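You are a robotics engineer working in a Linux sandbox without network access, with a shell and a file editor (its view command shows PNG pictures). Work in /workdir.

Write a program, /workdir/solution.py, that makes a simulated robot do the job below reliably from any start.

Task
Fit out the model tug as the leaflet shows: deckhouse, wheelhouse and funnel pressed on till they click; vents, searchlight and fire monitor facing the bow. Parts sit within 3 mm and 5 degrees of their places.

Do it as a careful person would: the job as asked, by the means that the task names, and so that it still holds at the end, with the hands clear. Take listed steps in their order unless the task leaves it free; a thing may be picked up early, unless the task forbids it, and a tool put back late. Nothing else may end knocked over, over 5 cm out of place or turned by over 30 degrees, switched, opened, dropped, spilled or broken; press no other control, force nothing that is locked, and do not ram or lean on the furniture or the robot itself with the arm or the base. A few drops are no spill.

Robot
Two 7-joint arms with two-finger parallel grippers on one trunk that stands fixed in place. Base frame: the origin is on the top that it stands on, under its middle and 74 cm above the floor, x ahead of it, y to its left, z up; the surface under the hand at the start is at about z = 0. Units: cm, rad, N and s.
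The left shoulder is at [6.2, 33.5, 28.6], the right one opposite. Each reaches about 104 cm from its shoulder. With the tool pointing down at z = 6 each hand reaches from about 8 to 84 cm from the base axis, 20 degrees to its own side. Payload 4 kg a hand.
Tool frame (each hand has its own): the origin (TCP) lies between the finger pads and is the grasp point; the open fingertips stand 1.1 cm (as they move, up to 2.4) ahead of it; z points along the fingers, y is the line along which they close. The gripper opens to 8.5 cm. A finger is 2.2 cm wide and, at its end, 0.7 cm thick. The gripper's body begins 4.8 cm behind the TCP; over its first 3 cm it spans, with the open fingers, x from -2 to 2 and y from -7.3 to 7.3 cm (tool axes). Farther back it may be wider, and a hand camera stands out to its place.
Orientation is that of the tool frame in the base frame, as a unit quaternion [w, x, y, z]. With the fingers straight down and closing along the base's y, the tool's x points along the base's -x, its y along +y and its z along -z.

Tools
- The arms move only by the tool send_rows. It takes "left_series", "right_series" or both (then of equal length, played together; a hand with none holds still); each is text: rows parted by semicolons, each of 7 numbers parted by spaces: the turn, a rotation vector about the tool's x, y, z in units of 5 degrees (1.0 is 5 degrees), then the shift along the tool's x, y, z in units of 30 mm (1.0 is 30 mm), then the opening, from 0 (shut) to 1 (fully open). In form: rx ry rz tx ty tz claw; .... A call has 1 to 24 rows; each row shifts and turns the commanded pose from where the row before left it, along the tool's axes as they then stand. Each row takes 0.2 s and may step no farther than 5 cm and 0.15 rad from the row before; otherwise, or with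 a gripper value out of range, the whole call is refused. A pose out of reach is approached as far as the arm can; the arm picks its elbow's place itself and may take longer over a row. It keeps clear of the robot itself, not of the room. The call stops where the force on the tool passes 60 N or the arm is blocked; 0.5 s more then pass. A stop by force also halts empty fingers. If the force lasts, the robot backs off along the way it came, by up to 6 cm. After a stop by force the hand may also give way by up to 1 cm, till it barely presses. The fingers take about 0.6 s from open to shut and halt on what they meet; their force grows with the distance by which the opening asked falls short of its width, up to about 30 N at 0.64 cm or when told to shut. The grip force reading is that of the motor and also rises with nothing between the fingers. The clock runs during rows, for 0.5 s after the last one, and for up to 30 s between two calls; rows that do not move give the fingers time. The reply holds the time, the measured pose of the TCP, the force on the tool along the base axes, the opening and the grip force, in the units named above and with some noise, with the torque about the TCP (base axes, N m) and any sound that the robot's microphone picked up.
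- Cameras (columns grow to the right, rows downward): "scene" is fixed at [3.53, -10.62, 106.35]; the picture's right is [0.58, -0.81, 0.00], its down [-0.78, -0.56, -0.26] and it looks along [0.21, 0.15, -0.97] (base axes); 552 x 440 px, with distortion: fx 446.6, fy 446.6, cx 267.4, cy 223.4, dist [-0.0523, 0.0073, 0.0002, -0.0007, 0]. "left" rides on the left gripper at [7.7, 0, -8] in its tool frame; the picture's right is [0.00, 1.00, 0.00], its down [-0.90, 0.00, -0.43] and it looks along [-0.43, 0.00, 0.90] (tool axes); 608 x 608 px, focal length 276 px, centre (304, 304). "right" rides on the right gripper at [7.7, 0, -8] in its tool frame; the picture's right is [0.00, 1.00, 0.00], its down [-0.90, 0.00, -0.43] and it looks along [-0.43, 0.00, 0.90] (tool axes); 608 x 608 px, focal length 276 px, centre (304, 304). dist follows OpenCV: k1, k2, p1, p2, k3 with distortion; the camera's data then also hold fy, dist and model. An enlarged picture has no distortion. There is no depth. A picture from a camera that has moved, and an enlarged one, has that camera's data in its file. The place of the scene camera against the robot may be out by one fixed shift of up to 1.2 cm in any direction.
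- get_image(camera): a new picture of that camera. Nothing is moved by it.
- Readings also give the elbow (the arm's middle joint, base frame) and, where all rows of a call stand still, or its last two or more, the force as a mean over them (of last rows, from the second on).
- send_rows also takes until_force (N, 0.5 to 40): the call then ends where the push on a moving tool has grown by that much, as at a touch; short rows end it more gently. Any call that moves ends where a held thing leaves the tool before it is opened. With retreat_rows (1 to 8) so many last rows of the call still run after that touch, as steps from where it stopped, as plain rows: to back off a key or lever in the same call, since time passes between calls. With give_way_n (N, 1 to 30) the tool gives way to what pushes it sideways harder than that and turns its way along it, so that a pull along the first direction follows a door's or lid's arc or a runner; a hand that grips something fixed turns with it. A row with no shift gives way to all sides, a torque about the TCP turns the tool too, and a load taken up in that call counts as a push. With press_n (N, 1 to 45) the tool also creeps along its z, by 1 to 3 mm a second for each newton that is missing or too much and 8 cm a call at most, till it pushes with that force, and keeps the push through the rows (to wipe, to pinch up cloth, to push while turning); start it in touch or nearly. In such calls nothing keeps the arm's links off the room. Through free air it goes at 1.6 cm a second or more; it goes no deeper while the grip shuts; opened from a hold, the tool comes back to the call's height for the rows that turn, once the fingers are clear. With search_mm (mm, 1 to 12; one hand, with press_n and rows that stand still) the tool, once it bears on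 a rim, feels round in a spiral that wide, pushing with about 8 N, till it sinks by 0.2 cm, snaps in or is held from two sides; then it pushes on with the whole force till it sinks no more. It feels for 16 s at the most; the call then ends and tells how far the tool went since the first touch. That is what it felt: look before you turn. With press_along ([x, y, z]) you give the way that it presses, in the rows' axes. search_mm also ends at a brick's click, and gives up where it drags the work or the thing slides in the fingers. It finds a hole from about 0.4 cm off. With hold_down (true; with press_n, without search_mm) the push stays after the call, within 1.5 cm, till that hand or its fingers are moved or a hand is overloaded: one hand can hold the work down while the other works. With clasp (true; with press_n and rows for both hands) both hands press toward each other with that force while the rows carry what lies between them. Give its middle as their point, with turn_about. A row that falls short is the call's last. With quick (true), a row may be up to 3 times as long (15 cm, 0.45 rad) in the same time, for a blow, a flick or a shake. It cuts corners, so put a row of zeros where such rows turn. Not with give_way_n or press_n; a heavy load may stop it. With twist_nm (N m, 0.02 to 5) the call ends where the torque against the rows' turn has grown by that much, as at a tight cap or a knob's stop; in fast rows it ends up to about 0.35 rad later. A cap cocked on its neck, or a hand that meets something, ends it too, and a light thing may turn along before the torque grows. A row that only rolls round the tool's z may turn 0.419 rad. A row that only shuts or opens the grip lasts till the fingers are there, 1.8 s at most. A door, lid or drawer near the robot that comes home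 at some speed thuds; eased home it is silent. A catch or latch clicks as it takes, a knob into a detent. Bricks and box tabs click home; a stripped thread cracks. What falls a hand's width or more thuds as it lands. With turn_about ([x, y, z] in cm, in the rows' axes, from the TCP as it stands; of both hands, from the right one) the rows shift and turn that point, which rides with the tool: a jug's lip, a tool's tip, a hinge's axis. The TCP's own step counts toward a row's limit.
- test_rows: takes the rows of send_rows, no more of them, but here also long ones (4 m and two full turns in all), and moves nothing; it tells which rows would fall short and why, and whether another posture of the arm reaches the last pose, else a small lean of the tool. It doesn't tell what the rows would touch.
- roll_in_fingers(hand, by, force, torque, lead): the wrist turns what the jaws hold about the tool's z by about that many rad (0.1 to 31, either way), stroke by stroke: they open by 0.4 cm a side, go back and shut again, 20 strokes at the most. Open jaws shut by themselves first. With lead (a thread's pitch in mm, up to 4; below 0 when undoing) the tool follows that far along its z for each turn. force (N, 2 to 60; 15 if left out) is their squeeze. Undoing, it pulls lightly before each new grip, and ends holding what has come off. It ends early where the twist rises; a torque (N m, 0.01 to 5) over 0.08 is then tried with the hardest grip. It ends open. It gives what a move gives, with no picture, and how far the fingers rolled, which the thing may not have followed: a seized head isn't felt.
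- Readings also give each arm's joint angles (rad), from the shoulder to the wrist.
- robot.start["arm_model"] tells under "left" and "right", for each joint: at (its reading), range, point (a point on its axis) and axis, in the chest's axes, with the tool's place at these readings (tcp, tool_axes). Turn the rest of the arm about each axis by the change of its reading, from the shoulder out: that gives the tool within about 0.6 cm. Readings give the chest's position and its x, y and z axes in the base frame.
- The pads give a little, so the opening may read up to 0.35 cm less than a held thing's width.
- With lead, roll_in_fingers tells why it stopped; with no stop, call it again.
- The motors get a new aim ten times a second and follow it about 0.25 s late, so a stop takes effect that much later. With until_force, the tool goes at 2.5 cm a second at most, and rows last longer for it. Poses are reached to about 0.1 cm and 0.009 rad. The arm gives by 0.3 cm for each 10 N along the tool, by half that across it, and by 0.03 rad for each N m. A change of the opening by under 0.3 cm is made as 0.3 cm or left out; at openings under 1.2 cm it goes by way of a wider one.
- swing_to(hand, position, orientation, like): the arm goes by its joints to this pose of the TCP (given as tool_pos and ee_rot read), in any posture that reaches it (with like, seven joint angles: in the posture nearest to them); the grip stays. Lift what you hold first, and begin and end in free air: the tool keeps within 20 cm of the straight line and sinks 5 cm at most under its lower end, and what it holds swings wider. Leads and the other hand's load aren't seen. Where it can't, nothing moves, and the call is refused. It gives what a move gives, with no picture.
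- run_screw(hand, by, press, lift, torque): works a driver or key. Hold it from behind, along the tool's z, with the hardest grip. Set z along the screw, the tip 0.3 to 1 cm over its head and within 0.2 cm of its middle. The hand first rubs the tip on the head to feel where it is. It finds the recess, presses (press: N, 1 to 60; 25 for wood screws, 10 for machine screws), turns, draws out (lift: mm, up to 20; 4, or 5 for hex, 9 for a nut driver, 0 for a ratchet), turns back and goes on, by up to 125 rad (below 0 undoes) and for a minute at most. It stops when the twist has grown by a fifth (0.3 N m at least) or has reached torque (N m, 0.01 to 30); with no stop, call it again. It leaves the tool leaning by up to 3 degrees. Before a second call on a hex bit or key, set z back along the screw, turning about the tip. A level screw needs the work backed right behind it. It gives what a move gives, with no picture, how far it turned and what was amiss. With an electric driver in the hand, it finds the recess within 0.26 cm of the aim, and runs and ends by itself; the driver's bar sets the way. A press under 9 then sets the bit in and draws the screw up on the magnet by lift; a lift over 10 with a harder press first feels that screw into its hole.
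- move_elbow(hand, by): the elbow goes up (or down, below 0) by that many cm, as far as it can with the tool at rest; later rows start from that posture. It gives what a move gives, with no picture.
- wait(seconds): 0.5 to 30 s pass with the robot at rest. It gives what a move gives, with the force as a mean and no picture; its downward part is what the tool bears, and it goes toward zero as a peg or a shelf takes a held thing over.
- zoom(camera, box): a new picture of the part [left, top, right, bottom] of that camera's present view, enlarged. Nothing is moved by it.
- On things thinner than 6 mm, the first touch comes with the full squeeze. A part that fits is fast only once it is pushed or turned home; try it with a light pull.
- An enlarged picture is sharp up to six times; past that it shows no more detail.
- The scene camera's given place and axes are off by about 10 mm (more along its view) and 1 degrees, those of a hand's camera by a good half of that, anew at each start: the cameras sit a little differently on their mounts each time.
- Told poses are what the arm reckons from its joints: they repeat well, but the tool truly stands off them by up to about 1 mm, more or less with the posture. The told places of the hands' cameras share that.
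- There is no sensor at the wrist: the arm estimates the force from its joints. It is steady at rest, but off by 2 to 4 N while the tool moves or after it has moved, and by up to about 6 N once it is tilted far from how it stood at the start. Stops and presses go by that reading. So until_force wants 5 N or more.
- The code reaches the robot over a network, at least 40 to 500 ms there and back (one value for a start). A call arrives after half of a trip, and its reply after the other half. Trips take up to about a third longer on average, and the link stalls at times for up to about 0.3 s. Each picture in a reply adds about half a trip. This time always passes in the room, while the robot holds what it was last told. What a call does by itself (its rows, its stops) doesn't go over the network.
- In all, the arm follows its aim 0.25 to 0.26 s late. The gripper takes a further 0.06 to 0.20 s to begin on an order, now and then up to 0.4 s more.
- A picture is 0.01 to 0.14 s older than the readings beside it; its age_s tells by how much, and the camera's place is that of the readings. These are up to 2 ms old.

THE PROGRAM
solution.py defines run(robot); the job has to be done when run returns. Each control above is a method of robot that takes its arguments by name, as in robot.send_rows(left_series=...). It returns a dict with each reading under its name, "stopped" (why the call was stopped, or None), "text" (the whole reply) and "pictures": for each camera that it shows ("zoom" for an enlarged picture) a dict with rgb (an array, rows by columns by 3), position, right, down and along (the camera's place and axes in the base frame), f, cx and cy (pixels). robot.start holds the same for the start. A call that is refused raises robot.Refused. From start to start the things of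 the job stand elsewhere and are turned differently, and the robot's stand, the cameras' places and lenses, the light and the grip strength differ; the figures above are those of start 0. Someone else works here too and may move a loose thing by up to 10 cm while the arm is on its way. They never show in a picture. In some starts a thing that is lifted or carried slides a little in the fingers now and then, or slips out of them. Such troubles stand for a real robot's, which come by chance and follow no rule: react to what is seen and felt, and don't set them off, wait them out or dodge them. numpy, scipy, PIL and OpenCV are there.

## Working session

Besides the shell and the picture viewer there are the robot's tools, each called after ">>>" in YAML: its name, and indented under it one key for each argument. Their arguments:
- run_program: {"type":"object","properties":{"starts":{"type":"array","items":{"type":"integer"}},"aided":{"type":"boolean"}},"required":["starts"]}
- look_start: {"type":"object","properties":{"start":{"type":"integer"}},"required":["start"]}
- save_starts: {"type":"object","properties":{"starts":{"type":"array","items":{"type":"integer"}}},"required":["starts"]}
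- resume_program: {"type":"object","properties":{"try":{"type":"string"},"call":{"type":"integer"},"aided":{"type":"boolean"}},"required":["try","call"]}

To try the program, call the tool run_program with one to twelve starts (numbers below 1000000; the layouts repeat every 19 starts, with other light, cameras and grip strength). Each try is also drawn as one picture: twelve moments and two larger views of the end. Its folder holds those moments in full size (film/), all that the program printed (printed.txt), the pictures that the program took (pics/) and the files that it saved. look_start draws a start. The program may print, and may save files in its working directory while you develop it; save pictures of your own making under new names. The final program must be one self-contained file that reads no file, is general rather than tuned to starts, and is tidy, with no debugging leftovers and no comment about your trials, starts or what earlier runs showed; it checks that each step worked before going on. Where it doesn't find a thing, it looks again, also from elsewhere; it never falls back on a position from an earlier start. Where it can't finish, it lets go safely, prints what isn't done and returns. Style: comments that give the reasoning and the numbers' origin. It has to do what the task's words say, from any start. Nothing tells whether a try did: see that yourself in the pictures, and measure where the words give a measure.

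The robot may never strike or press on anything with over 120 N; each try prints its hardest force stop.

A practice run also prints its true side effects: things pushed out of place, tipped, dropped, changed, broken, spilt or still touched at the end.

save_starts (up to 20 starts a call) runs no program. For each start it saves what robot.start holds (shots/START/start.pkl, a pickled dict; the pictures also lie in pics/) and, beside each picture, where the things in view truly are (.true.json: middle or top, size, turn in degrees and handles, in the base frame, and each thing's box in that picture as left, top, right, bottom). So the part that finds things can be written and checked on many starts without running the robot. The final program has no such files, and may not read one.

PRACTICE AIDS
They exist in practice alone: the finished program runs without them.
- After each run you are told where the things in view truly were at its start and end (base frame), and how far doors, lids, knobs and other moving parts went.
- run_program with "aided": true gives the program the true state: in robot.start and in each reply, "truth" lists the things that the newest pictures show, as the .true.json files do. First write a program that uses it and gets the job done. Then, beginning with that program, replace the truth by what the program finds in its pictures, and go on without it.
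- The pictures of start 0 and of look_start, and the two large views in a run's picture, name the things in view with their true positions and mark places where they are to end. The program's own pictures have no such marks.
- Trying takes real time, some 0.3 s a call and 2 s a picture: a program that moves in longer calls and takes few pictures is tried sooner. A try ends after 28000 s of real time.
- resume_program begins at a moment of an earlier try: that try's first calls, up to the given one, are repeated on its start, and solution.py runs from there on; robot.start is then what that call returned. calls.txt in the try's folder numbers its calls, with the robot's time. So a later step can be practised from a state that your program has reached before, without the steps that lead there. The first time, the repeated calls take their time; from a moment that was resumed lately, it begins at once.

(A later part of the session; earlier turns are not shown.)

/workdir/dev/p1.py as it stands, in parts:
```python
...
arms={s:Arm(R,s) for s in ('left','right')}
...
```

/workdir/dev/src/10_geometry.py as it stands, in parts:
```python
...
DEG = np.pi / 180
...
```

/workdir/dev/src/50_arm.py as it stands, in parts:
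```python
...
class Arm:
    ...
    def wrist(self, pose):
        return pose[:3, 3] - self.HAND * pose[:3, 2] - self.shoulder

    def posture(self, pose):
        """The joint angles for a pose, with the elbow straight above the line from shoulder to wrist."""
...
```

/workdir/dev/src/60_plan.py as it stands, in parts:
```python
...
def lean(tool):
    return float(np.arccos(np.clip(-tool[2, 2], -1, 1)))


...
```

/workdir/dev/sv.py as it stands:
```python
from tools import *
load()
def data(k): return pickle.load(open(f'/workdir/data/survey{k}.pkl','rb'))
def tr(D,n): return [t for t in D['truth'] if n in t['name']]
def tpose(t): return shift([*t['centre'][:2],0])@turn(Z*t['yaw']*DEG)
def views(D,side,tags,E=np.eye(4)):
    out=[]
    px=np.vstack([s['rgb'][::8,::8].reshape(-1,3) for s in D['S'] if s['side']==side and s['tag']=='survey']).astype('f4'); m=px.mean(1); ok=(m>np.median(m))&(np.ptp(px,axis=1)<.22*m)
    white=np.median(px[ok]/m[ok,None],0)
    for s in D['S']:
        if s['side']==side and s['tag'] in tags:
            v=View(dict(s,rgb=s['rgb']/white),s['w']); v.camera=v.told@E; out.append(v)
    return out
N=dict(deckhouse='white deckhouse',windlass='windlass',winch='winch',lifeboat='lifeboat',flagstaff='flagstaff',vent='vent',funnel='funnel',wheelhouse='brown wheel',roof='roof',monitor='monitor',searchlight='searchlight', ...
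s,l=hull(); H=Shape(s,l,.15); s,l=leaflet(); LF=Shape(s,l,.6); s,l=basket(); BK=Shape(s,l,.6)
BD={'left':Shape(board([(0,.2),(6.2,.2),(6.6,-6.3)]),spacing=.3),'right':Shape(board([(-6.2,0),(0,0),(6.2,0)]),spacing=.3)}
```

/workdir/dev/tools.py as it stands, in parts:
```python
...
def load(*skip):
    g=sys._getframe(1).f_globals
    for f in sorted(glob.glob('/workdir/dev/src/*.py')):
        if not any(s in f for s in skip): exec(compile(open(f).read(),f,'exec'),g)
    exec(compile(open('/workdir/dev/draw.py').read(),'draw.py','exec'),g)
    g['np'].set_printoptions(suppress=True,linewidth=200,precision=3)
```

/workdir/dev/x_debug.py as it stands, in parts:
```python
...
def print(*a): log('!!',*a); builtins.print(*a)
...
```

```bash
cd /workdir/dev && export OMP_NUM_THREADS=1; cat > w1.py <<'E'
import sys; A=sys.argv[1:]; sys.argv=sys.argv[:1]
from p1 import *
for r in sorted(glob.glob('/workdir/runs/'+A[0]+'*/rec.pkl')):
    for v in pickle.load(open(r,'rb')):
        if v['kind']=='view':
            q=arms[v['side']].posture(v['pose'])
            if q[5]<.5 or abs(q[4])>1 or '274' in r and 168<v['n']<181: print(r[14:26],v['n'],v['by'],v['side'],q.round(2),round(lean(v['pose'])/DEG),(arms[v['side']].wrist(v['pose'])+arms[v['side']].shoulder).round(0))
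E
python3 w1.py 0[12][0-9]
```

```text
011_start13/ 16 pick left [-0.2   0.47  0.    2.19 -0.    0.48  0.04] 0 [39. 40. 38.]
011_start13/ 17 look_at_load left [-0.2   0.47  0.    2.19 -0.    0.48  0.03] 0 [39. 40. 38.]
011_start13/ 24 pick right [ 1.06  0.41 -0.    2.47  0.25  0.38  0.46] 8 [ 18. -11.  37.]
011_start13/ 25 look_at_load right [ 1.04  0.37 -0.    2.47  0.23  0.42  0.5 ] 8 [ 18. -12.  38.]
011_start13/ 32 pick left [-0.5   0.4   0.    2.45 -0.02  0.28  2.25] 0 [28. 45. 37.]
011_start13/ 35 pick left [-0.49  0.38  0.    2.44  0.01  0.32  2.22] 0 [28. 45. 38.]
011_start13/ 36 look_at_load left [-0.49  0.37  0.    2.44  0.01  0.33  2.22] 0 [28. 45. 38.]
011_start13/ 43 pick left [ 0.1   0.46  0.    2.34 -0.01  0.35 -1.43] 0 [35. 30. 37.]
011_start13/ 44 look_at_load left [ 0.1   0.41  0.    2.32 -0.02  0.42 -1.41] 0 [35. 30. 38.]
011_start13/ 53 fit_on left [ 0.87  0.39  0.    2.45 -0.95 -0.33  0.49] 32 [22. 14. 38.]
011_start13/ 54 fit_on left [ 0.87  0.43  0.    2.46 -0.85 -0.37  0.36] 32 [22. 14. 36.]
011_start13/ 55 inspect left [ 0.9   0.2   0.    2.51 -1.38 -0.29  0.91] 32 [19. 16. 41.]
011_start13/ 56 inspect left [ 1.16  0.29  0.    2.36  1.35  0.41 -2.05] 32 [17.  8. 41.]
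011_start13/ 59 pick left [-0.19  0.31  0.    2.44  0.03  0.39 -1.84] 1 [30. 38. 40.]
011_start13/ 62 pick left [-0.19  0.32  0.    2.44  0.01  0.39 -1.82] 0 [30. 38. 39.]
011_start13/ 65 pick left [-0.19  0.32  0.    2.44  0.02  0.39 -1.84] 1 [31. 38. 39.]
011_start13/ 68 pick left [-0.19  0.32  0.    2.44  0.02  0.39 -1.83] 1 [30. 38. 40.]
011_start13/ 91 pick right [ 0.48  0.5  -0.    2.15  0.01  0.5  -0.31] 1 [ 37. -17.  38.]
011_start13/ 94 pick right [ 0.48  0.5  -0.    2.15  0.01  0.49 -0.31] 0 [ 37. -17.  38.]
011_start13/ 100 pick right [ 0.49  0.5  -0.    2.15  0.01  0.49 -0.31] 0 [ 37. -17.  38.]
011_start13/ 103 pick right [ 0.15  0.51 -0.    2.21  0.01  0.42 -0.12] 0 [ 39. -28.  37.]
011_start13/ 106 pick right [ 0.15  0.51 -0.    2.21  0.02  0.43 -0.13] 1 [ 39. -28.  37.]
011_start13/ 109 pick right [ 0.15  0.51 -0.    2.21  0.02  0.43 -0.14] 1 [ 39. -28.  37.]
011_start13/ 112 pick right [ 0.15  0.51 -0.    2.21  0.01  0.42 -0.13] 0 [ 39. -28.  37.]
011_start13/ 113 look_at_load right [ 0.15  0.48 -0.    2.2   0.01  0.46 -0.13] 0 [ 39. -28.  38.]
011_start13/ 128 pick right [ 0.63  0.43 -0.    2.33 -0.01  0.39 -2.67] 0 [ 30. -16.  38.]
011_start13/ 129 look_at_load right [ 0.63  0.4  -0.    2.32 -0.01  0.43 -2.67] 0 [ 30. -16.  39.]
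011_start13/ 141 fit_on right [ 1.17  0.25 -0.    2.14 -0.21  0.18 -2.92] 33 [18. -4. 46.]
011_start13/ 142 fit_on right [ 1.18  0.32 -0.    2.18 -0.17  0.08 -2.97] 32 [18. -3. 43.]
011_start13/ 143 inspect right [ 1.06  0.19 -0.    2.06 -0.23  0.35 -2.81] 32 [22. -5. 50.]
011_start13/ 144 inspect right [ 1.31  0.19 -0.    2.06  0.15  0.34  2.9 ] 32 [14. -2. 50.]
011_start9/r 36 pick right [-0.09  0.39 -0.    2.48 -0.02  0.27 -1.  ] 0 [ 30. -35.  37.]
011_start9/r 37 look_at_load right [-0.1   0.36 -0.    2.47 -0.03  0.31 -0.99] 0 [ 30. -35.  38.]
011_start9/r 44 pick left [0.93 0.44 0.   2.48 0.48 0.3  0.78] 8 [21. 13. 36.]
011_start9/r 47 pick left [0.92 0.38 0.   2.46 0.38 0.36 0.89] 8 [21. 13. 38.]
011_start9/r 48 look_at_load left [0.91 0.37 0.   2.46 0.37 0.37 0.92] 8 [21. 13. 38.]
011_start9/r 55 pick left [-0.08  0.45  0.    2.38 -0.13  0.44 -0.29] 8 [34. 35. 36.]
011_start9/r 78 pick left [0.13 0.44 0.   2.28 0.01 0.43 1.36] 0 [37. 29. 38.]
011_start9/r 79 look_at_load left [0.13 0.41 0.   2.26 0.   0.47 1.39] 0 [37. 29. 39.]
011_start9/r 129 pick right [ 0.17  0.45 -0.    2.44 -0.    0.38 -0.  ] 7 [ 32. -29.  36.]
011_start9/r 132 pick right [ 0.17  0.45 -0.    2.44 -0.01  0.38  0.01] 8 [ 32. -29.  36.]
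011_start9/r 135 pick right [ 0.17  0.45 -0.    2.44 -0.01  0.39  0.  ] 8 [ 32. -28.  36.]
011_start9/r 138 pick right [ 0.17  0.45 -0.    2.44 -0.01  0.38  0.  ] 8 [ 32. -28.  36.]
011_start9/r 149 pick right [-0.27  0.4  -0.    2.46 -0.01  0.28 -2.46] 0 [ 30. -40.  37.]
011_start9/r 152 pick right [-0.27  0.4  -0.    2.46 -0.02  0.28 -2.44] 0 [ 30. -40.  37.]
011_start9/r 155 pick right [-0.27  0.4  -0.    2.46 -0.01  0.28 -2.45] 0 [ 30. -40.  37.]
011_start9/r 158 pick right [-0.27  0.4  -0.    2.45 -0.01  0.28 -2.46] 0 [ 30. -40.  37.]
014_start190 18 take left [ 0.16  0.45  0.    2.23  0.    0.46 -1.5 ] 0 [38. 28. 38.]
014_start190 19 look left [ 0.16  0.45  0.    2.24  0.    0.46 -1.5 ] 0 [38. 28. 38.]
014_start190 35 take right [ 0.59  0.87 -0.    2.16  1.37  0.85 -2.98] 48 [ 36. -13.  25.]
014_start190 36 look right [ 0.56  0.81 -0.    2.16  1.34  0.87 -2.9 ] 48 [ 36. -14.  27.]
014_start190 42 take right [ 0.14  0.43 -0.    2.35  0.01  0.36  0.89] 0 [ 34. -29.  37.]
014_start190 43 look right [ 0.13  0.41 -0.    2.35 -0.    0.38  0.91] 0 [ 34. -29.  38.]
014_start190 52 take left [ 0.63  0.51  0.    2.18 -0.01  0.45  1.14] 0 [34. 13. 37.]
014_start190 53 look left [ 0.63  0.5   0.    2.19 -0.01  0.46  1.13] 0 [33. 13. 37.]
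014_start190 54 look left [ 0.25  0.45  0.    2.38 -0.02  0.31 -0.25] 0 [33. 26. 37.]
014_start190 87 look left [0.78 0.35 0.   2.46 0.25 0.44 0.55] 8 [23. 16. 38.]
014_start190 113 take left [ 0.31  0.41  0.    2.31 -0.01  0.42  1.79] 0 [34. 24. 38.]
014_start190 114 look left [ 0.3   0.39  0.    2.31 -0.01  0.44  1.8 ] 0 [34. 24. 39.]
014_start190 133 take right [-0.29  0.37 -0.    2.47 -0.18  0.43 -0.35] 8 [ 30. -40.  38.]
014_start190 134 look right [-0.27  0.35 -0.    2.47 -0.16  0.45 -0.39] 8 [ 29. -40.  38.]
014_start190 143 take right [-0.2   0.48 -0.    2.28  0.01  0.39  0.19] 0 [ 37. -39.  37.]
014_start190 144 look right [-0.21  0.45 -0.    2.27 -0.    0.42  0.19] 0 [ 36. -39.  38.]
014_start190 153 take right [ 0.21  0.48 -0.    2.26 -0.37  0.38  1.58] 8 [ 37. -26.  37.]
014_start190 154 look right [ 0.22  0.46 -0.    2.24 -0.34  0.42  1.54] 8 [ 37. -26.  38.]
014_start194 18 take left [-0.12  0.47  0.    2.18  0.01  0.48 -0.88] 0 [40. 37. 38.]
014_start194 19 look left [-0.12  0.47  0.    2.18  0.01  0.49 -0.88] 0 [40. 37. 38.]
014_start194 28 take right [ 0.3   0.41 -0.    2.44 -0.16  0.42 -0.34] 8 [ 30. -25.  37.]
014_start194 29 look right [ 0.31  0.38 -0.    2.44 -0.15  0.45 -0.36] 8 [ 30. -25.  38.]
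014_start194 50 take left [ 0.1   0.46  0.    2.24  0.01  0.44 -0.11] 0 [38. 30. 38.]
014_start194 51 look left [ 0.1   0.45  0.    2.24  0.01  0.44 -0.12] 0 [38. 30. 38.]
014_start194 60 take left [-0.07  0.41  0.    2.42 -0.01  0.41  1.52] 6 [32. 35. 37.]
014_start194 61 look left [-0.06  0.36  0.    2.41 -0.    0.46  1.51] 6 [32. 35. 39.]
014_start194 80 take left [ 0.39  0.39  0.    2.35  0.01  0.4  -2.12] 0 [32. 22. 39.]
014_start194 81 look left [ 0.39  0.37  0.    2.34  0.01  0.43 -2.12] 0 [32. 22. 39.]
014_start194 97 take left [ 0.24  0.4   0.    2.33 -0.01  0.41  1.36] 0 [34. 26. 38.]
014_start194 98 look left [ 0.24  0.38  0.    2.33 -0.01  0.44  1.34] 0 [34. 26. 39.]
014_start197 28 take right [ 0.24  0.4  -0.    2.47 -0.23  0.39 -0.42] 8 [ 30. -27.  37.]
014_start197 29 look right [ 0.26  0.37 -0.    2.47 -0.2   0.42 -0.47] 8 [ 30. -27.  38.]
014_start197 48 take left [0.07 0.46 0.   2.46 0.34 0.48 0.25] 16 [32. 31. 36.]
014_start197 59 look left [0.55 0.36 0.   2.45 0.29 0.43 0.78] 8 [27. 20. 38.]
014_start197 68 take left [ 0.37  0.38  0.    2.38  0.01  0.38 -0.37] 0 [31. 23. 38.]
014_start197 69 look left [ 0.37  0.36  0.    2.38 -0.01  0.4  -0.35] 0 [31. 23. 39.]
014_start197 76 take left [0.84 0.46 0.   2.43 0.02 0.25 0.08] 0 [24. 13. 36.]
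014_start197 77 look left [ 0.82  0.42  0.    2.42 -0.03  0.3   0.14] 0 [24. 14. 37.]
014_start197 78 look left [ 0.57  0.49  0.    2.37  0.01  0.28 -0.26] 0 [30. 18. 36.]
014_start197 90 take left [0.57 0.46 0.   2.44 0.01 0.24 0.97] 0 [28. 19. 36.]
014_start197 91 look left [ 0.56  0.41  0.    2.43 -0.01  0.29  0.99] 0 [28. 19. 37.]
014_start197 92 look left [ 0.61  0.45  0.    2.45  0.09  0.21 -0.55] 2 [27. 18. 36.]
014_start197 114 take left [ 0.26  0.42  0.    2.28 -0.    0.44  2.09] 0 [36. 25. 38.]
014_start197 115 look left [ 0.26  0.4   0.    2.27 -0.    0.46  2.08] 0 [36. 25. 39.]
014_start197 144 take right [-0.01  0.55 -0.    2.1   0.01  0.49 -1.93] 0 [ 43. -33.  37.]
014_start197 154 take right [ 0.07  0.38 -0.    2.46  0.02  0.31 -0.08] 0 [ 31. -31.  38.]
014_start197 155 look right [ 0.07  0.36 -0.    2.45  0.01  0.33 -0.07] 0 [ 31. -31.  38.]
014_start197 166 look right [ 0.06  0.49 -0.    2.3  -0.02  0.5  -0.05] 8 [ 37. -31.  36.]
016_start210 38 take left [0.49 0.45 0.   2.26 0.01 0.44 0.13] 0 [34. 18. 38.]
016_start210 39 look left [0.49 0.44 0.   2.27 0.01 0.43 0.14] 0 [33. 18. 38.]
016_start210 48 take left [ 0.21  0.38  0.    2.49 -0.01  0.27 -0.18] 0 [30. 28. 37.]
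016_start210 49 look left [ 0.21  0.33  0.    2.47 -0.01  0.35 -0.18] 0 [30. 28. 39.]
016_start210 59 look left [0.61 0.4  0.   2.35 0.25 0.48 0.76] 8 [29. 17. 38.]
016_start210 88 take left [ 0.54  0.4   0.    2.47 -0.16  0.39 -0.29] 8 [27. 20. 37.]
016_start210 89 look left [ 0.55  0.4   0.    2.48 -0.15  0.4  -0.31] 8 [27. 20. 37.]
016_start210 96 take left [0.78 0.46 0.   2.3  0.37 0.4  1.32] 8 [28. 12. 37.]
016_start210 97 look left [0.76 0.45 0.   2.29 0.37 0.41 1.33] 8 [28. 12. 37.]
016_start210 98 look left [ 0.01  0.44  0.    2.42 -0.55  0.4   1.01] 12 [33. 33. 37.]
016_start210 120 take right [ 0.24  0.39 -0.    2.38 -0.    0.37  2.19] 0 [ 33. -26.  38.]
016_start210 121 look right [ 0.24  0.39 -0.    2.38 -0.    0.37  2.2 ] 0 [ 33. -26.  38.]
016_start210 130 take right [-0.2   0.41 -0.    2.48  0.    0.26  0.83] 0 [ 30. -38.  37.]
016_start210 131 look right [-0.2   0.37 -0.    2.47  0.    0.3   0.84] 0 [ 30. -38.  38.]
016_start210 140 take right [ 0.1   0.46 -0.    2.25 -0.01  0.44 -0.52] 0 [ 38. -30.  38.]
016_start210 141 look right [ 0.11  0.44 -0.    2.25 -0.    0.46 -0.52] 0 [ 38. -30.  38.]
016_start221 18 take left [ 0.04  0.48  0.    2.17  0.    0.49 -0.62] 0 [40. 32. 38.]
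016_start221 28 take right [-0.2   0.5  -0.    2.2   0.    0.45  1.23] 0 [ 39. -40.  37.]
016_start221 29 look right [-0.2   0.47 -0.    2.19 -0.01  0.49  1.24] 0 [ 39. -40.  38.]
016_start221 45 take left [ 0.06  0.46  0.    2.24 -0.01  0.45  1.51] 0 [38. 31. 38.]
016_start221 46 look left [0.06 0.46 0.   2.24 0.   0.44 1.51] 0 [38. 31. 38.]
016_start221 55 take left [ 1.14  0.43  0.    2.47  0.01  0.25 -2.42] 0 [17. 10. 36.]
016_start221 56 look left [ 1.14  0.37  0.    2.45  0.    0.32 -2.41] 0 [16. 10. 38.]
016_start221 99 look left [ 0.98  0.3   0.    2.22 -0.46  0.47 -1.92] 16 [23.  8. 43.]
016_start221 106 take left [ 0.37  0.42  0.    2.3  -0.01  0.42  0.46] 0 [34. 22. 38.]
016_start221 107 look left [0.38 0.4  0.   2.29 0.   0.46 0.46] 0 [34. 22. 39.]
016_start221 146 take right [-0.19  0.38 -0.    2.46  0.03  0.44  0.09] 8 [ 31. -38.  38.]
016_start221 147 look right [-0.19  0.37 -0.    2.47  0.03  0.44  0.07] 8 [ 30. -38.  38.]
016_start221 158 look right [ 0.48  0.09 -0.    2.44 -1.12  0.46 -1.31] 32 [ 25. -23.  45.]
016_start221 159 look right [ 0.5   0.15 -0.    2.48 -1.31  0.41 -1.1 ] 32 [ 25. -23.  43.]
016_start223 38 take left [-0.24  0.38  0.    2.47 -0.18  0.42 -0.34] 8 [30. 39. 38.]
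016_start223 39 look left [-0.23  0.37  0.    2.47 -0.17  0.42 -0.36] 8 [30. 39. 38.]
016_start223 48 take left [ 0.36  0.46  0.    2.3  -0.    0.39 -0.29] 0 [35. 22. 37.]
016_start223 49 look left [ 0.36  0.41  0.    2.29  0.    0.43 -0.31] 0 [34. 22. 39.]
016_start223 59 look left [0.49 0.36 0.   2.43 0.29 0.43 0.82] 8 [29. 21. 38.]
016_start223 87 take left [ 0.2   0.49  0.    2.16 -0.12  0.36 -2.68] 8 [40. 26. 38.]
016_start223 88 look left [ 0.19  0.47  0.    2.15 -0.14  0.39 -2.64] 8 [40. 26. 39.]
016_start223 107 take left [ 0.17  0.35  0.    2.35  0.    0.44 -0.  ] 0 [33. 28. 40.]
016_start223 108 look left [ 0.18  0.35  0.    2.36  0.01  0.43 -0.02] 0 [33. 28. 40.]
016_start223 137 take right [ 0.01  0.43 -0.    2.37  0.13  0.47  0.29] 8 [ 34. -33.  37.]
016_start223 138 look right [ 0.01  0.4  -0.    2.38  0.13  0.49  0.31] 8 [ 33. -33.  38.]
016_start225 28 take right [ 0.33  0.45 -0.    2.35  0.18  0.47  0.43] 8 [ 33. -24.  37.]
016_start225 29 look right [ 0.32  0.41 -0.    2.36  0.17  0.5   0.47] 8 [ 33. -24.  38.]
016_start225 48 take left [ 0.22  0.43  0.    2.37 -0.06  0.48 -0.17] 8 [33. 27. 37.]
016_start225 59 look left [0.65 0.4  0.   2.35 0.24 0.49 0.7 ] 8 [29. 16. 38.]
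016_start225 68 take left [ 0.49  0.44  0.    2.24 -0.01  0.45 -0.49] 0 [34. 18. 38.]
016_start225 69 look left [ 0.49  0.43  0.    2.22 -0.    0.49 -0.51] 0 [34. 18. 39.]
016_start225 78 take left [0.39 0.47 0.   2.18 0.01 0.5  1.84] 0 [37. 20. 38.]
016_start225 88 take left [-0.06  0.39  0.    2.25  0.    0.49  1.38] 0 [37. 35. 40.]
016_start225 89 look left [-0.06  0.4   0.    2.25  0.    0.5   1.37] 0 [37. 35. 40.]
016_start225 98 take right [ 0.27  0.46 -0.    2.22  0.01  0.46  1.44] 0 [ 37. -24.  38.]
016_start225 127 take right [ 0.36  0.51 -0.    2.22 -0.05  0.26  0.15] 8 [ 37. -21.  36.]
016_start225 128 look right [ 0.36  0.48 -0.    2.2  -0.04  0.33  0.13] 8 [ 37. -21.  38.]
016_start225 129 look right [ 0.13  0.41 -0.    2.42 -0.3   0.19  0.72] 8 [ 32. -30.  37.]
016_start225 134 take right [ 0.19  0.44 -0.    2.3   0.01  0.4   0.36] 0 [ 36. -27.  38.]
016_start225 135 look right [ 0.19  0.43 -0.    2.3   0.    0.42  0.37] 0 [ 36. -27.  38.]
016_start226 18 take left [0.12 0.48 0.   2.17 0.   0.49 0.17] 0 [40. 29. 38.]
016_start226 19 look left [ 0.12  0.48  0.    2.17 -0.    0.5   0.19] 0 [40. 29. 38.]
016_start226 28 take right [-0.71  0.51 -0.    2.38 -0.89  0.48 -2.18] 21 [ 28. -52.  35.]
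016_start226 29 look right [-0.67  0.48 -0.    2.37 -0.87  0.49 -2.24] 21 [ 28. -51.  36.]
016_start226 59 look left [0.86 0.35 0.   2.47 0.27 0.43 0.62] 8 [22. 14. 38.]
016_start226 68 take left [ 0.37  0.47  0.    2.18  0.    0.49 -1.45] 0 [38. 21. 38.]
016_start226 88 take left [ 0.56  0.34  0.    2.37  0.01  0.43 -0.12] 0 [29. 19. 40.]
016_start226 89 look left [ 0.57  0.34  0.    2.38  0.01  0.43 -0.13] 0 [29. 19. 40.]
016_start226 98 take right [ 0.37  0.46 -0.    2.23  0.    0.45  1.36] 0 [ 36. -21.  38.]
016_start226 99 look right [ 0.37  0.45 -0.    2.23 -0.    0.46  1.36] 0 [ 36. -21.  38.]
016_start226 108 take right [ 0.1   0.49 -0.    2.25 -0.01  0.4  -0.25] 0 [ 38. -30.  37.]
016_start226 109 look right [ 0.1   0.46 -0.    2.24  0.    0.44 -0.26] 0 [ 38. -30.  38.]
017_start211 55 take left [ 0.2   0.42  0.    2.38 -0.06  0.48 -0.15] 8 [33. 28. 37.]
017_start211 66 look left [0.65 0.39 0.   2.37 0.25 0.48 0.69] 8 [28. 16. 38.]
017_start211 109 take left [ 0.31  0.38  0.    2.28 -0.    0.49 -0.01] 0 [35. 24. 40.]
017_start211 110 look left [ 0.31  0.38  0.    2.28  0.    0.48 -0.02] 0 [35. 24. 40.]
017_start211 139 take right [-0.    0.38 -0.    2.45  0.    0.31  0.73] 0 [ 31. -33.  38.]
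017_start211 140 look right [-0.    0.36 -0.    2.45  0.    0.33  0.73] 0 [ 31. -33.  38.]
017_start211 149 take right [-0.13  0.41 -0.    2.37 -0.01  0.36 -1.32] 0 [ 34. -37.  38.]
017_start211 150 look right [-0.11  0.38 -0.    2.36  0.01  0.4  -1.35] 0 [ 34. -36.  39.]
< truncated lines 172-617 >
....]
021_start269 83 look left [ 0.36  0.43  0.    2.29 -0.02  0.42  0.19] 0 [34. 22. 38.]
021_start269 92 take left [ 0.03  0.37  0.    2.41 -0.01  0.36 -0.52] 0 [32. 32. 38.]
021_start269 93 look left [ 0.04  0.35  0.    2.4   0.    0.4  -0.54] 0 [32. 32. 39.]
021_start269 112 take right [ 0.5   0.48 -0.    2.16 -0.01  0.5  -0.02] 0 [ 36. -17.  38.]
021_start269 122 take right [ 0.99  0.45 -0.    2.39  0.29  0.38 -0.89] 7 [ 21. -10.  36.]
021_start269 123 look right [ 0.97  0.41 -0.    2.39  0.26  0.41 -0.83] 7 [ 21. -10.  38.]
021_start269 132 take right [ 0.12  0.39 -0.    2.43 -0.02  0.32  0.58] 0 [ 32. -30.  38.]
021_start269 133 look right [ 0.13  0.37 -0.    2.42 -0.    0.35  0.54] 0 [ 32. -30.  38.]
021_start269 142 take right [ 0.57  0.44 -0.    2.31  0.01  0.4   1.02] 0 [ 31. -17.  38.]
021_start269 143 look right [ 0.56  0.41 -0.    2.29  0.    0.44  1.03] 0 [ 31. -17.  39.]
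021_start270 18 take left [-0.12  0.47  0.    2.18  0.    0.48 -0.89] 0 [40. 37. 38.]
021_start270 19 look left [-0.13  0.47  0.    2.18 -0.01  0.49 -0.87] 0 [40. 37. 38.]
021_start270 28 take right [ 0.3   0.41 -0.    2.44 -0.17  0.42 -0.33] 8 [ 31. -25.  37.]
021_start270 37 take right [ 0.49  0.42 -0.    2.4  -0.22  0.44 -0.52] 8 [ 30. -20.  37.]
021_start270 38 look right [ 0.5   0.4  -0.    2.4  -0.2   0.46 -0.54] 8 [ 30. -20.  38.]
021_start270 54 take left [ 0.08  0.46  0.    2.23 -0.01  0.45  0.97] 0 [38. 30. 38.]
021_start270 55 look left [0.09 0.46 0.   2.23 0.   0.45 0.96] 0 [38. 30. 38.]
021_start270 64 take left [-0.07  0.39  0.    2.46 -0.02  0.35  1.53] 4 [31. 35. 37.]
021_start270 65 look left [-0.08  0.34  0.    2.45 -0.02  0.41  1.54] 4 [31. 35. 39.]
021_start270 84 take left [ 0.39  0.39  0.    2.36  0.    0.39 -2.12] 0 [32. 22. 38.]
021_start270 85 look left [ 0.39  0.37  0.    2.35  0.    0.42 -2.12] 0 [32. 22. 39.]
021_start270 101 take left [ 0.21  0.4   0.    2.34 -0.02  0.4   1.37] 1 [34. 27. 39.]
021_start270 102 look left [0.21 0.38 0.   2.34 0.   0.42 1.35] 0 [34. 27. 39.]
021_start270 118 take left [-0.58  0.59  0.    2.47 -1.18  0.64 -0.64] 35 [28. 47. 32.]
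021_start270 119 look left [-0.51  0.56  0.    2.48 -1.22  0.65 -0.68] 36 [28. 46. 33.]
021_start270 135 take right [-0.14  0.38 -0.    2.44 -0.02  0.46 -0.04] 8 [ 31. -36.  38.]
021_start270 136 look right [-0.14  0.36 -0.    2.45 -0.02  0.48 -0.03] 8 [ 31. -37.  38.]
021_start270 145 take right [ 0.34  0.47 -0.    2.29  0.    0.38  1.19] 0 [ 35. -23.  37.]
021_start270 146 look right [ 0.34  0.44 -0.    2.28  0.    0.41  1.19] 0 [ 35. -23.  38.]
021_start270 155 take right [ 0.23  0.42 -0.    2.4   0.15  0.45  0.31] 8 [ 32. -27.  37.]
021_start270 156 look right [ 0.21  0.39 -0.    2.41  0.13  0.47  0.34] 8 [ 32. -27.  38.]
021_start271 28 take right [ 0.69  0.43 -0.    2.47  0.61  0.44  0.52] 16 [ 25. -17.  36.]
021_start271 29 look right [ 0.66  0.4  -0.    2.48  0.6   0.45  0.58] 16 [ 25. -18.  37.]
021_start271 38 take left [-0.09  0.36  0.    2.48 -0.    0.3   1.97] 0 [30. 35. 38.]
021_start271 39 look left [-0.09  0.36  0.    2.47  0.    0.31  1.96] 0 [30. 35. 38.]
021_start271 48 take left [ 0.26  0.46  0.    2.28 -0.    0.4   1.11] 0 [36. 25. 37.]
021_start271 49 look left [0.26 0.42 0.   2.26 0.   0.45 1.1 ] 0 [36. 25. 39.]
021_start271 59 look left [0.65 0.4  0.   2.35 0.23 0.49 0.71] 8 [29. 16. 38.]
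021_start271 68 take left [0.15 0.44 0.   2.39 1.01 0.27 1.23] 16 [33. 29. 37.]
021_start271 69 look left [0.12 0.42 0.   2.36 0.88 0.29 1.37] 16 [34. 30. 38.]
021_start271 92 take left [ 0.31  0.41  0.    2.32  0.    0.42 -1.36] 0 [34. 24. 39.]
021_start271 93 look left [ 0.31  0.39  0.    2.31  0.    0.44 -1.38] 0 [34. 24. 39.]
021_start271 104 look left [ 0.32  0.42  0.    2.39 -0.03  0.34  0.81] 1 [32. 24. 37.]
021_start271 168 look right [ 0.29  0.47 -0.    2.32  0.24  0.33  0.09] 5 [ 35. -24.  37.]
021_start271 187 look right [ 0.29  0.32 -0.    2.23  0.09  0.47  2.78] 8 [ 35. -24.  43.]
021_start272 48 take left [ 0.39  0.43  0.    2.42 -0.13  0.43 -0.26] 8 [31. 23. 37.]
021_start272 49 look left [ 0.39  0.39  0.    2.41 -0.12  0.48 -0.28] 8 [30. 23. 38.]
021_start272 68 take left [0.3  0.43 0.   2.26 0.   0.44 0.81] 0 [36. 24. 38.]
021_start272 69 look left [0.3  0.41 0.   2.25 0.01 0.48 0.81] 0 [36. 24. 39.]
021_start272 78 take left [ 0.6   0.39  0.    2.35  0.    0.4  -0.81] 0 [29. 17. 39.]
021_start272 79 look left [ 0.61  0.37  0.    2.34  0.01  0.43 -0.83] 0 [29. 17. 39.]
021_start272 98 take right [ 0.29  0.4  -0.    2.39 -0.06  0.49 -0.21] 8 [ 32. -25.  38.]
021_start272 128 take right [ 0.    0.47 -0.    2.23 -0.01  0.44  0.28] 0 [ 39. -33.  38.]
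021_start272 129 look right [ 0.    0.44 -0.    2.21 -0.01  0.49  0.3 ] 0 [ 39. -33.  39.]
022_start273 28 take right [ 0.25  0.4  -0.    2.47 -0.23  0.39 -0.44] 8 [ 30. -27.  37.]
022_start273 29 look right [ 0.26  0.37 -0.    2.47 -0.21  0.42 -0.48] 8 [ 30. -27.  38.]
022_start273 51 look left [ 0.52  0.47  0.    2.06 -0.48  0.5   1.34] 16 [38. 15. 41.]
022_start273 59 look left [0.55 0.36 0.   2.45 0.3  0.42 0.76] 8 [27. 20. 38.]
022_start273 68 take left [0.26 0.42 0.   2.28 0.01 0.44 2.05] 0 [36. 25. 39.]
022_start273 69 look left [ 0.25  0.4   0.    2.27 -0.    0.47  2.08] 0 [36. 25. 39.]
022_start273 78 take left [ 0.37  0.38  0.    2.39 -0.01  0.38 -0.37] 0 [31. 23. 38.]
022_start273 79 look left [ 0.37  0.35  0.    2.38 -0.    0.41 -0.37] 0 [31. 23. 39.]
022_start273 118 take right [ 0.07  0.38 -0.    2.46  0.01  0.31 -0.06] 0 [ 31. -31.  38.]
022_start273 119 look right [ 0.06  0.36 -0.    2.45 -0.01  0.33 -0.04] 0 [ 31. -31.  38.]
022_start273 130 look right [ 0.06  0.49 -0.    2.3  -0.02  0.49 -0.05] 8 [ 37. -31.  36.]
022_start274 28 take right [-0.01  0.43 -0.    2.36  0.01  0.34 -1.1 ] 0 [ 34. -33.  37.]
022_start274 29 look right [-0.01  0.41 -0.    2.35 -0.01  0.39 -1.08] 0 [ 35. -33.  38.]
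022_start274 45 take left [ 0.52  0.49  0.    2.24  0.    0.41 -1.57] 0 [34. 17. 37.]
022_start274 75 look left [0.49 0.37 0.   2.43 0.29 0.43 0.81] 8 [29. 21. 38.]
022_start274 91 take left [ 0.34  0.39  0.    2.37  0.    0.38 -0.22] 0 [32. 24. 38.]
022_start274 92 look left [ 0.35  0.36  0.    2.36  0.02  0.42 -0.25] 0 [32. 24. 39.]
022_start274 101 take left [-0.1   0.43  0.    2.26 -0.    0.45 -1.04] 0 [37. 36. 38.]
022_start274 102 look left [-0.1   0.41  0.    2.26 -0.    0.47 -1.05] 0 [37. 36. 39.]
022_start274 111 look left [ 0.28  0.44  0.    2.38 -0.13  0.3  -0.19] 2 [33. 25. 37.]
022_start274 123 take left [ 0.27  0.46  0.    2.2  -0.    0.49  0.31] 0 [38. 24. 38.]
022_start274 163 take right [ 0.57  0.47 -0.    2.48 -0.22  0.32  2.83] 8 [ 27. -19.  35.]
022_start274 164 look right [ 0.57  0.4  -0.    2.46 -0.18  0.41  2.8 ] 8 [ 27. -20.  37.]
022_start274 165 look right [ 0.1   0.56 -0.    2.09 -0.3   0.45  1.43] 8 [ 43. -29.  37.]
022_start274 169 overlook right [ 0.44  0.31 -0.    1.79  0.01  1.04 -0.2 ] 0 [ 42. -16.  53.]
022_start274 170 take right [ 0.62  1.05 -0.    1.38  0.46  1.45 -2.75] 48 [52.  0. 26.]
022_start274 171 look right [ 0.61  1.   -0.    1.43  0.47  1.46 -2.73] 48 [52. -1. 28.]
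022_start274 172 look right [ 0.63  1.15 -0.    1.23  0.43  1.62  0.36] 54 [55.  2. 23.]
022_start274 173 overlook right [ 0.43  0.31 -0.    1.79 -0.01  1.04 -0.19] 0 [ 42. -17.  53.]
022_start274 174 overlook right [ 0.43  0.31 -0.    1.79 -0.01  1.04 -0.19] 0 [ 42. -17.  53.]
022_start274 175 overlook right [ 0.03  0.31 -0.    1.79  0.    1.05  0.2 ] 0 [ 46. -32.  53.]
022_start274 176 overlook right [ 0.03  0.31 -0.    1.79  0.    1.05  0.2 ] 0 [ 46. -32.  53.]
022_start274 177 take right [-0.33  0.73 -0.    2.39  1.35 -0.72 -3.46] 41 [ 33. -42.  28.]
022_start274 178 look right [-0.27  0.66 -0.    2.37  1.4  -0.69 -3.6 ] 41 [ 34. -41.  31.]
022_start274 179 look right [ 0.81  0.99 -0.    1.67  0.7   1.28 -2.76] 54 [40.  3. 24.]
022_start274 180 overlook right [ 0.43  0.31 -0.    1.79  0.    1.05 -0.2 ] 0 [ 42. -16.  53.]
022_start275 28 take right [-0.08  0.39 -0.    2.48  0.01  0.28 -1.03] 0 [ 30. -35.  37.]
022_start275 29 look right [-0.08  0.35 -0.    2.47 -0.    0.32 -1.03] 0 [ 30. -35.  38.]
022_start275 38 take left [0.93 0.38 0.   2.46 0.37 0.37 0.9 ] 8 [21. 13. 38.]
022_start275 39 look left [0.91 0.37 0.   2.46 0.37 0.37 0.91] 8 [21. 14. 38.]
022_start275 48 take left [0.17 0.4  0.   2.42 0.28 0.42 0.64] 8 [32. 29. 37.]
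022_start275 49 look left [0.15 0.37 0.   2.42 0.25 0.45 0.69] 8 [32. 29. 38.]
022_start275 68 take left [ 0.13  0.43  0.    2.28 -0.    0.44  1.41] 0 [37. 29. 38.]
022_start275 69 look left [ 0.13  0.4   0.    2.27 -0.01  0.47  1.41] 0 [36. 29. 39.]
022_start275 98 take right [-0.22  0.47 -0.    2.21  0.    0.47 -1.15] 0 [ 38. -40.  38.]
022_start275 99 look right [-0.22  0.46 -0.    2.21  0.01  0.47 -1.17] 0 [ 38. -40.  38.]
022_start275 108 take right [ 0.17  0.43 -0.    2.44 -0.02  0.41  0.01] 8 [ 32. -29.  37.]
022_start275 109 look right [ 0.18  0.39 -0.    2.44  0.    0.45 -0.02] 8 [ 31. -28.  38.]
022_start275 128 take right [-0.27  0.38 -0.    2.45 -0.01  0.31 -2.44] 0 [ 30. -40.  38.]
022_start275 129 look right [-0.27  0.34 -0.    2.44 -0.    0.36 -2.47] 0 [ 30. -40.  39.]
022_start276 18 take left [-0.07  0.45  0.    2.23 -0.01  0.46  0.18] 0 [38. 35. 38.]
022_start276 19 look left [-0.06  0.45  0.    2.24  0.    0.45  0.17] 0 [38. 35. 38.]
022_start276 28 take right [ 0.86  0.43 -0.    2.38  0.17  0.46  0.38] 8 [ 24. -12.  37.]
022_start276 33 take right [ 0.62  0.39 -0.    2.47 -0.    0.28 -2.43] 0 [ 26. -19.  37.]
022_start276 34 look right [ 0.62  0.36 -0.    2.46 -0.    0.32 -2.43] 0 [ 26. -19.  38.]
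022_start276 50 take left [ 0.06  0.53  0.    2.12 -0.    0.49  1.52] 0 [42. 31. 37.]
022_start276 51 look left [0.06 0.53 0.   2.12 0.   0.49 1.5 ] 0 [42. 31. 37.]
022_start276 129 take right [ 0.12  0.52 -0.    2.16  0.01  0.46 -0.98] 0 [ 41. -29.  37.]
022_start276 130 look right [ 0.12  0.5  -0.    2.15 -0.01  0.49 -0.96] 0 [ 41. -29.  38.]
022_start276 139 take right [ 0.35  0.42 -0.    2.4  -0.14  0.45  2.81] 8 [ 31. -24.  37.]
022_start276 140 look right [ 0.35  0.39 -0.    2.41 -0.13  0.47  2.8 ] 8 [ 31. -24.  38.]
022_start277 60 take left [ 0.25  0.45  0.    2.31 -0.    0.38  0.15] 0 [35. 26. 37.]
022_start277 61 look left [0.24 0.4  0.   2.3  0.   0.44 0.17] 0 [35. 26. 39.]
022_start277 71 look left [0.65 0.4  0.   2.35 0.24 0.49 0.7 ] 8 [29. 16. 38.]
022_start277 83 look left [ 0.74  0.33  0.    2.16 -0.42  0.48 -2.06] 16 [30. 11. 43.]
022_start277 90 take left [-0.22  0.35  0.    2.48 -0.38  0.37  2.25] 8 [29. 38. 38.]
022_start277 91 look left [-0.2   0.3   0.    2.47 -0.31  0.44  2.16] 8 [29. 38. 40.]
022_start277 100 take left [-0.01  0.36  0.    2.32  0.    0.46 -0.22] 0 [35. 33. 40.]
022_start277 101 look left [-0.01  0.37  0.    2.32 -0.    0.46 -0.23] 0 [35. 33. 40.]
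022_start277 140 take right [-0.19  0.4  -0.    2.39  0.01  0.35  1.83] 0 [ 33. -38.  38.]
022_start277 141 look right [-0.19  0.37 -0.    2.39  0.    0.39  1.81] 0 [ 33. -38.  39.]
022_start278 18 take left [ 0.04  0.48  0.    2.17  0.    0.49 -0.63] 0 [40. 31. 38.]
022_start278 28 take right [-0.19  0.5  -0.    2.2  -0.    0.45  1.22] 0 [ 39. -40.  37.]
022_start278 29 look right [-0.2   0.47 -0.    2.2  -0.    0.47  1.23] 0 [ 39. -40.  38.]
022_start278 45 take left [ 0.06  0.46  0.    2.23  0.01  0.45 -0.08] 0 [38. 31. 38.]
022_start278 54 take left [ 0.22  0.46  0.    2.22 -0.    0.45 -0.14] 0 [38. 26. 38.]
022_start278 55 look left [ 0.22  0.47  0.    2.21 -0.    0.47 -0.14] 0 [38. 26. 38.]
022_start278 64 take left [1.21 0.48 0.   2.4  0.22 0.4  0.44] 8 [16.  7. 36.]
022_start278 65 look left [1.19 0.44 0.   2.4  0.2  0.42 0.47] 8 [16.  8. 37.]
022_start278 71 take left [-0.03  0.44  0.    2.41 -0.4   0.19  0.97] 8 [33. 34. 37.]
022_start278 72 look left [-0.03  0.41  0.    2.39 -0.32  0.24  0.88] 8 [33. 34. 38.]
022_start278 78 take left [ 0.07  0.48  0.    2.24 -0.    0.42 -1.11] 0 [38. 31. 37.]
022_start278 79 look left [ 0.07  0.44  0.    2.23 -0.    0.46 -1.11] 0 [38. 31. 39.]
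022_start278 101 look left [ 0.97  0.3   0.    2.22 -0.45  0.48 -1.92] 16 [23.  8. 43.]
022_start278 108 take left [0.38 0.42 0.   2.3  0.01 0.43 0.44] 0 [34. 22. 38.]
022_start278 109 look left [0.38 0.4  0.   2.29 0.01 0.46 0.46] 0 [34. 22. 39.]
022_start278 148 take right [-0.19  0.38 -0.    2.46  0.02  0.44  0.07] 8 [ 31. -38.  38.]
022_start278 149 look right [-0.18  0.37 -0.    2.47  0.03  0.44  0.06] 8 [ 30. -37.  38.]
022_start278 160 look right [ 0.58  0.07 -0.    2.34 -0.62  0.5  -1.88] 24 [ 26. -20.  47.]
022_start278 161 look right [ 0.58  0.13 -0.    2.38 -0.76  0.42 -1.71] 24 [ 26. -20.  45.]
022_start279 18 take left [-0.2   0.47  0.    2.18  0.    0.49  0.03] 0 [39. 40. 38.]
022_start279 28 take right [ 1.05  0.4  -0.    2.47  0.23  0.39  0.47] 8 [ 18. -11.  37.]
022_start279 29 look right [ 1.05  0.37 -0.    2.47  0.23  0.42  0.5 ] 8 [ 18. -12.  38.]
022_start279 47 take right [-0.28  0.49 -0.    2.49  0.55 -0.13 -0.26] 16 [ 30. -40.  35.]
022_start279 48 look right [-0.28  0.44 -0.    2.46  1.18 -0.08 -0.91] 16 [ 30. -40.  36.]
022_start279 54 take right [-0.25  0.47 -0.    2.34 -0.01  0.34 -1.31] 0 [ 34. -40.  36.]
022_start279 63 take right [-0.04  0.48 -0.    2.3  -0.    0.36  1.64] 0 [ 36. -34.  36.]
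022_start279 64 look right [-0.04  0.46 -0.    2.3  -0.    0.39  1.64] 0 [ 36. -34.  37.]
022_start279 73 take left [-0.49  0.38  0.    2.44  0.01  0.32  2.23] 0 [28. 45. 38.]
022_start279 74 look left [-0.5   0.38  0.    2.43 -0.01  0.34  2.24] 0 [29. 45. 38.]
022_start279 83 take left [ 0.11  0.44  0.    2.34 -0.    0.36  0.13] 0 [35. 30. 37.]
022_start279 84 look left [0.11 0.4  0.   2.32 0.   0.42 0.14] 0 [35. 30. 39.]
022_start279 95 look left [ 0.87  0.31  0.    2.43 -1.19 -0.27  0.76] 32 [22. 14. 40.]
022_start279 96 look left [ 1.03  0.44  0.    2.31  1.39  0.45 -2.31] 30 [21.  7. 38.]
022_start279 113 take left [-0.32  0.35  0.    2.45  0.    0.34 -1.69] 0 [30. 41. 39.]
022_start279 114 look left [-0.31  0.32  0.    2.45  0.    0.37 -1.68] 0 [30. 41. 39.]
022_start279 133 take right [ 0.48  0.49 -0.    2.15  0.    0.49 -0.3 ] 0 [ 37. -17.  38.]
022_start279 143 take right [ 0.14  0.51 -0.    2.21 -0.01  0.43 -0.1 ] 0 [ 39. -28.  37.]
022_start279 144 look right [ 0.15  0.48 -0.    2.2  -0.    0.47 -0.11] 0 [ 39. -28.  38.]
022_start279 182 take right [ 0.27  0.44 -0.    2.29 -0.    0.41  0.27] 0 [ 35. -25.  38.]
022_start279 183 look right [ 0.27  0.43 -0.    2.28  0.    0.42  0.24] 0 [ 35. -25.  38.]
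022_start279 192 take right [ 0.63  0.42 -0.    2.34  0.01  0.38 -2.68] 0 [ 29. -16.  38.]
022_start279 193 look right [ 0.63  0.39 -0.    2.32  0.    0.42 -2.68] 0 [ 29. -16.  39.]
022_start279 200 take right [ 0.78  0.51 -0.    2.19 -0.    0.44 -2.11] 0 [30. -9. 37.]
022_start279 201 look right [ 0.78  0.48 -0.    2.18 -0.    0.48 -2.11] 0 [30. -9. 38.]
022_start279 212 look right [ 1.2   0.21 -0.    2.09  0.02  0.28  3.1 ] 32 [18. -3. 49.]
022_start279 213 look right [ 1.2   0.32 -0.    2.17  0.11  0.09  3.03] 32 [18. -3. 43.]
```

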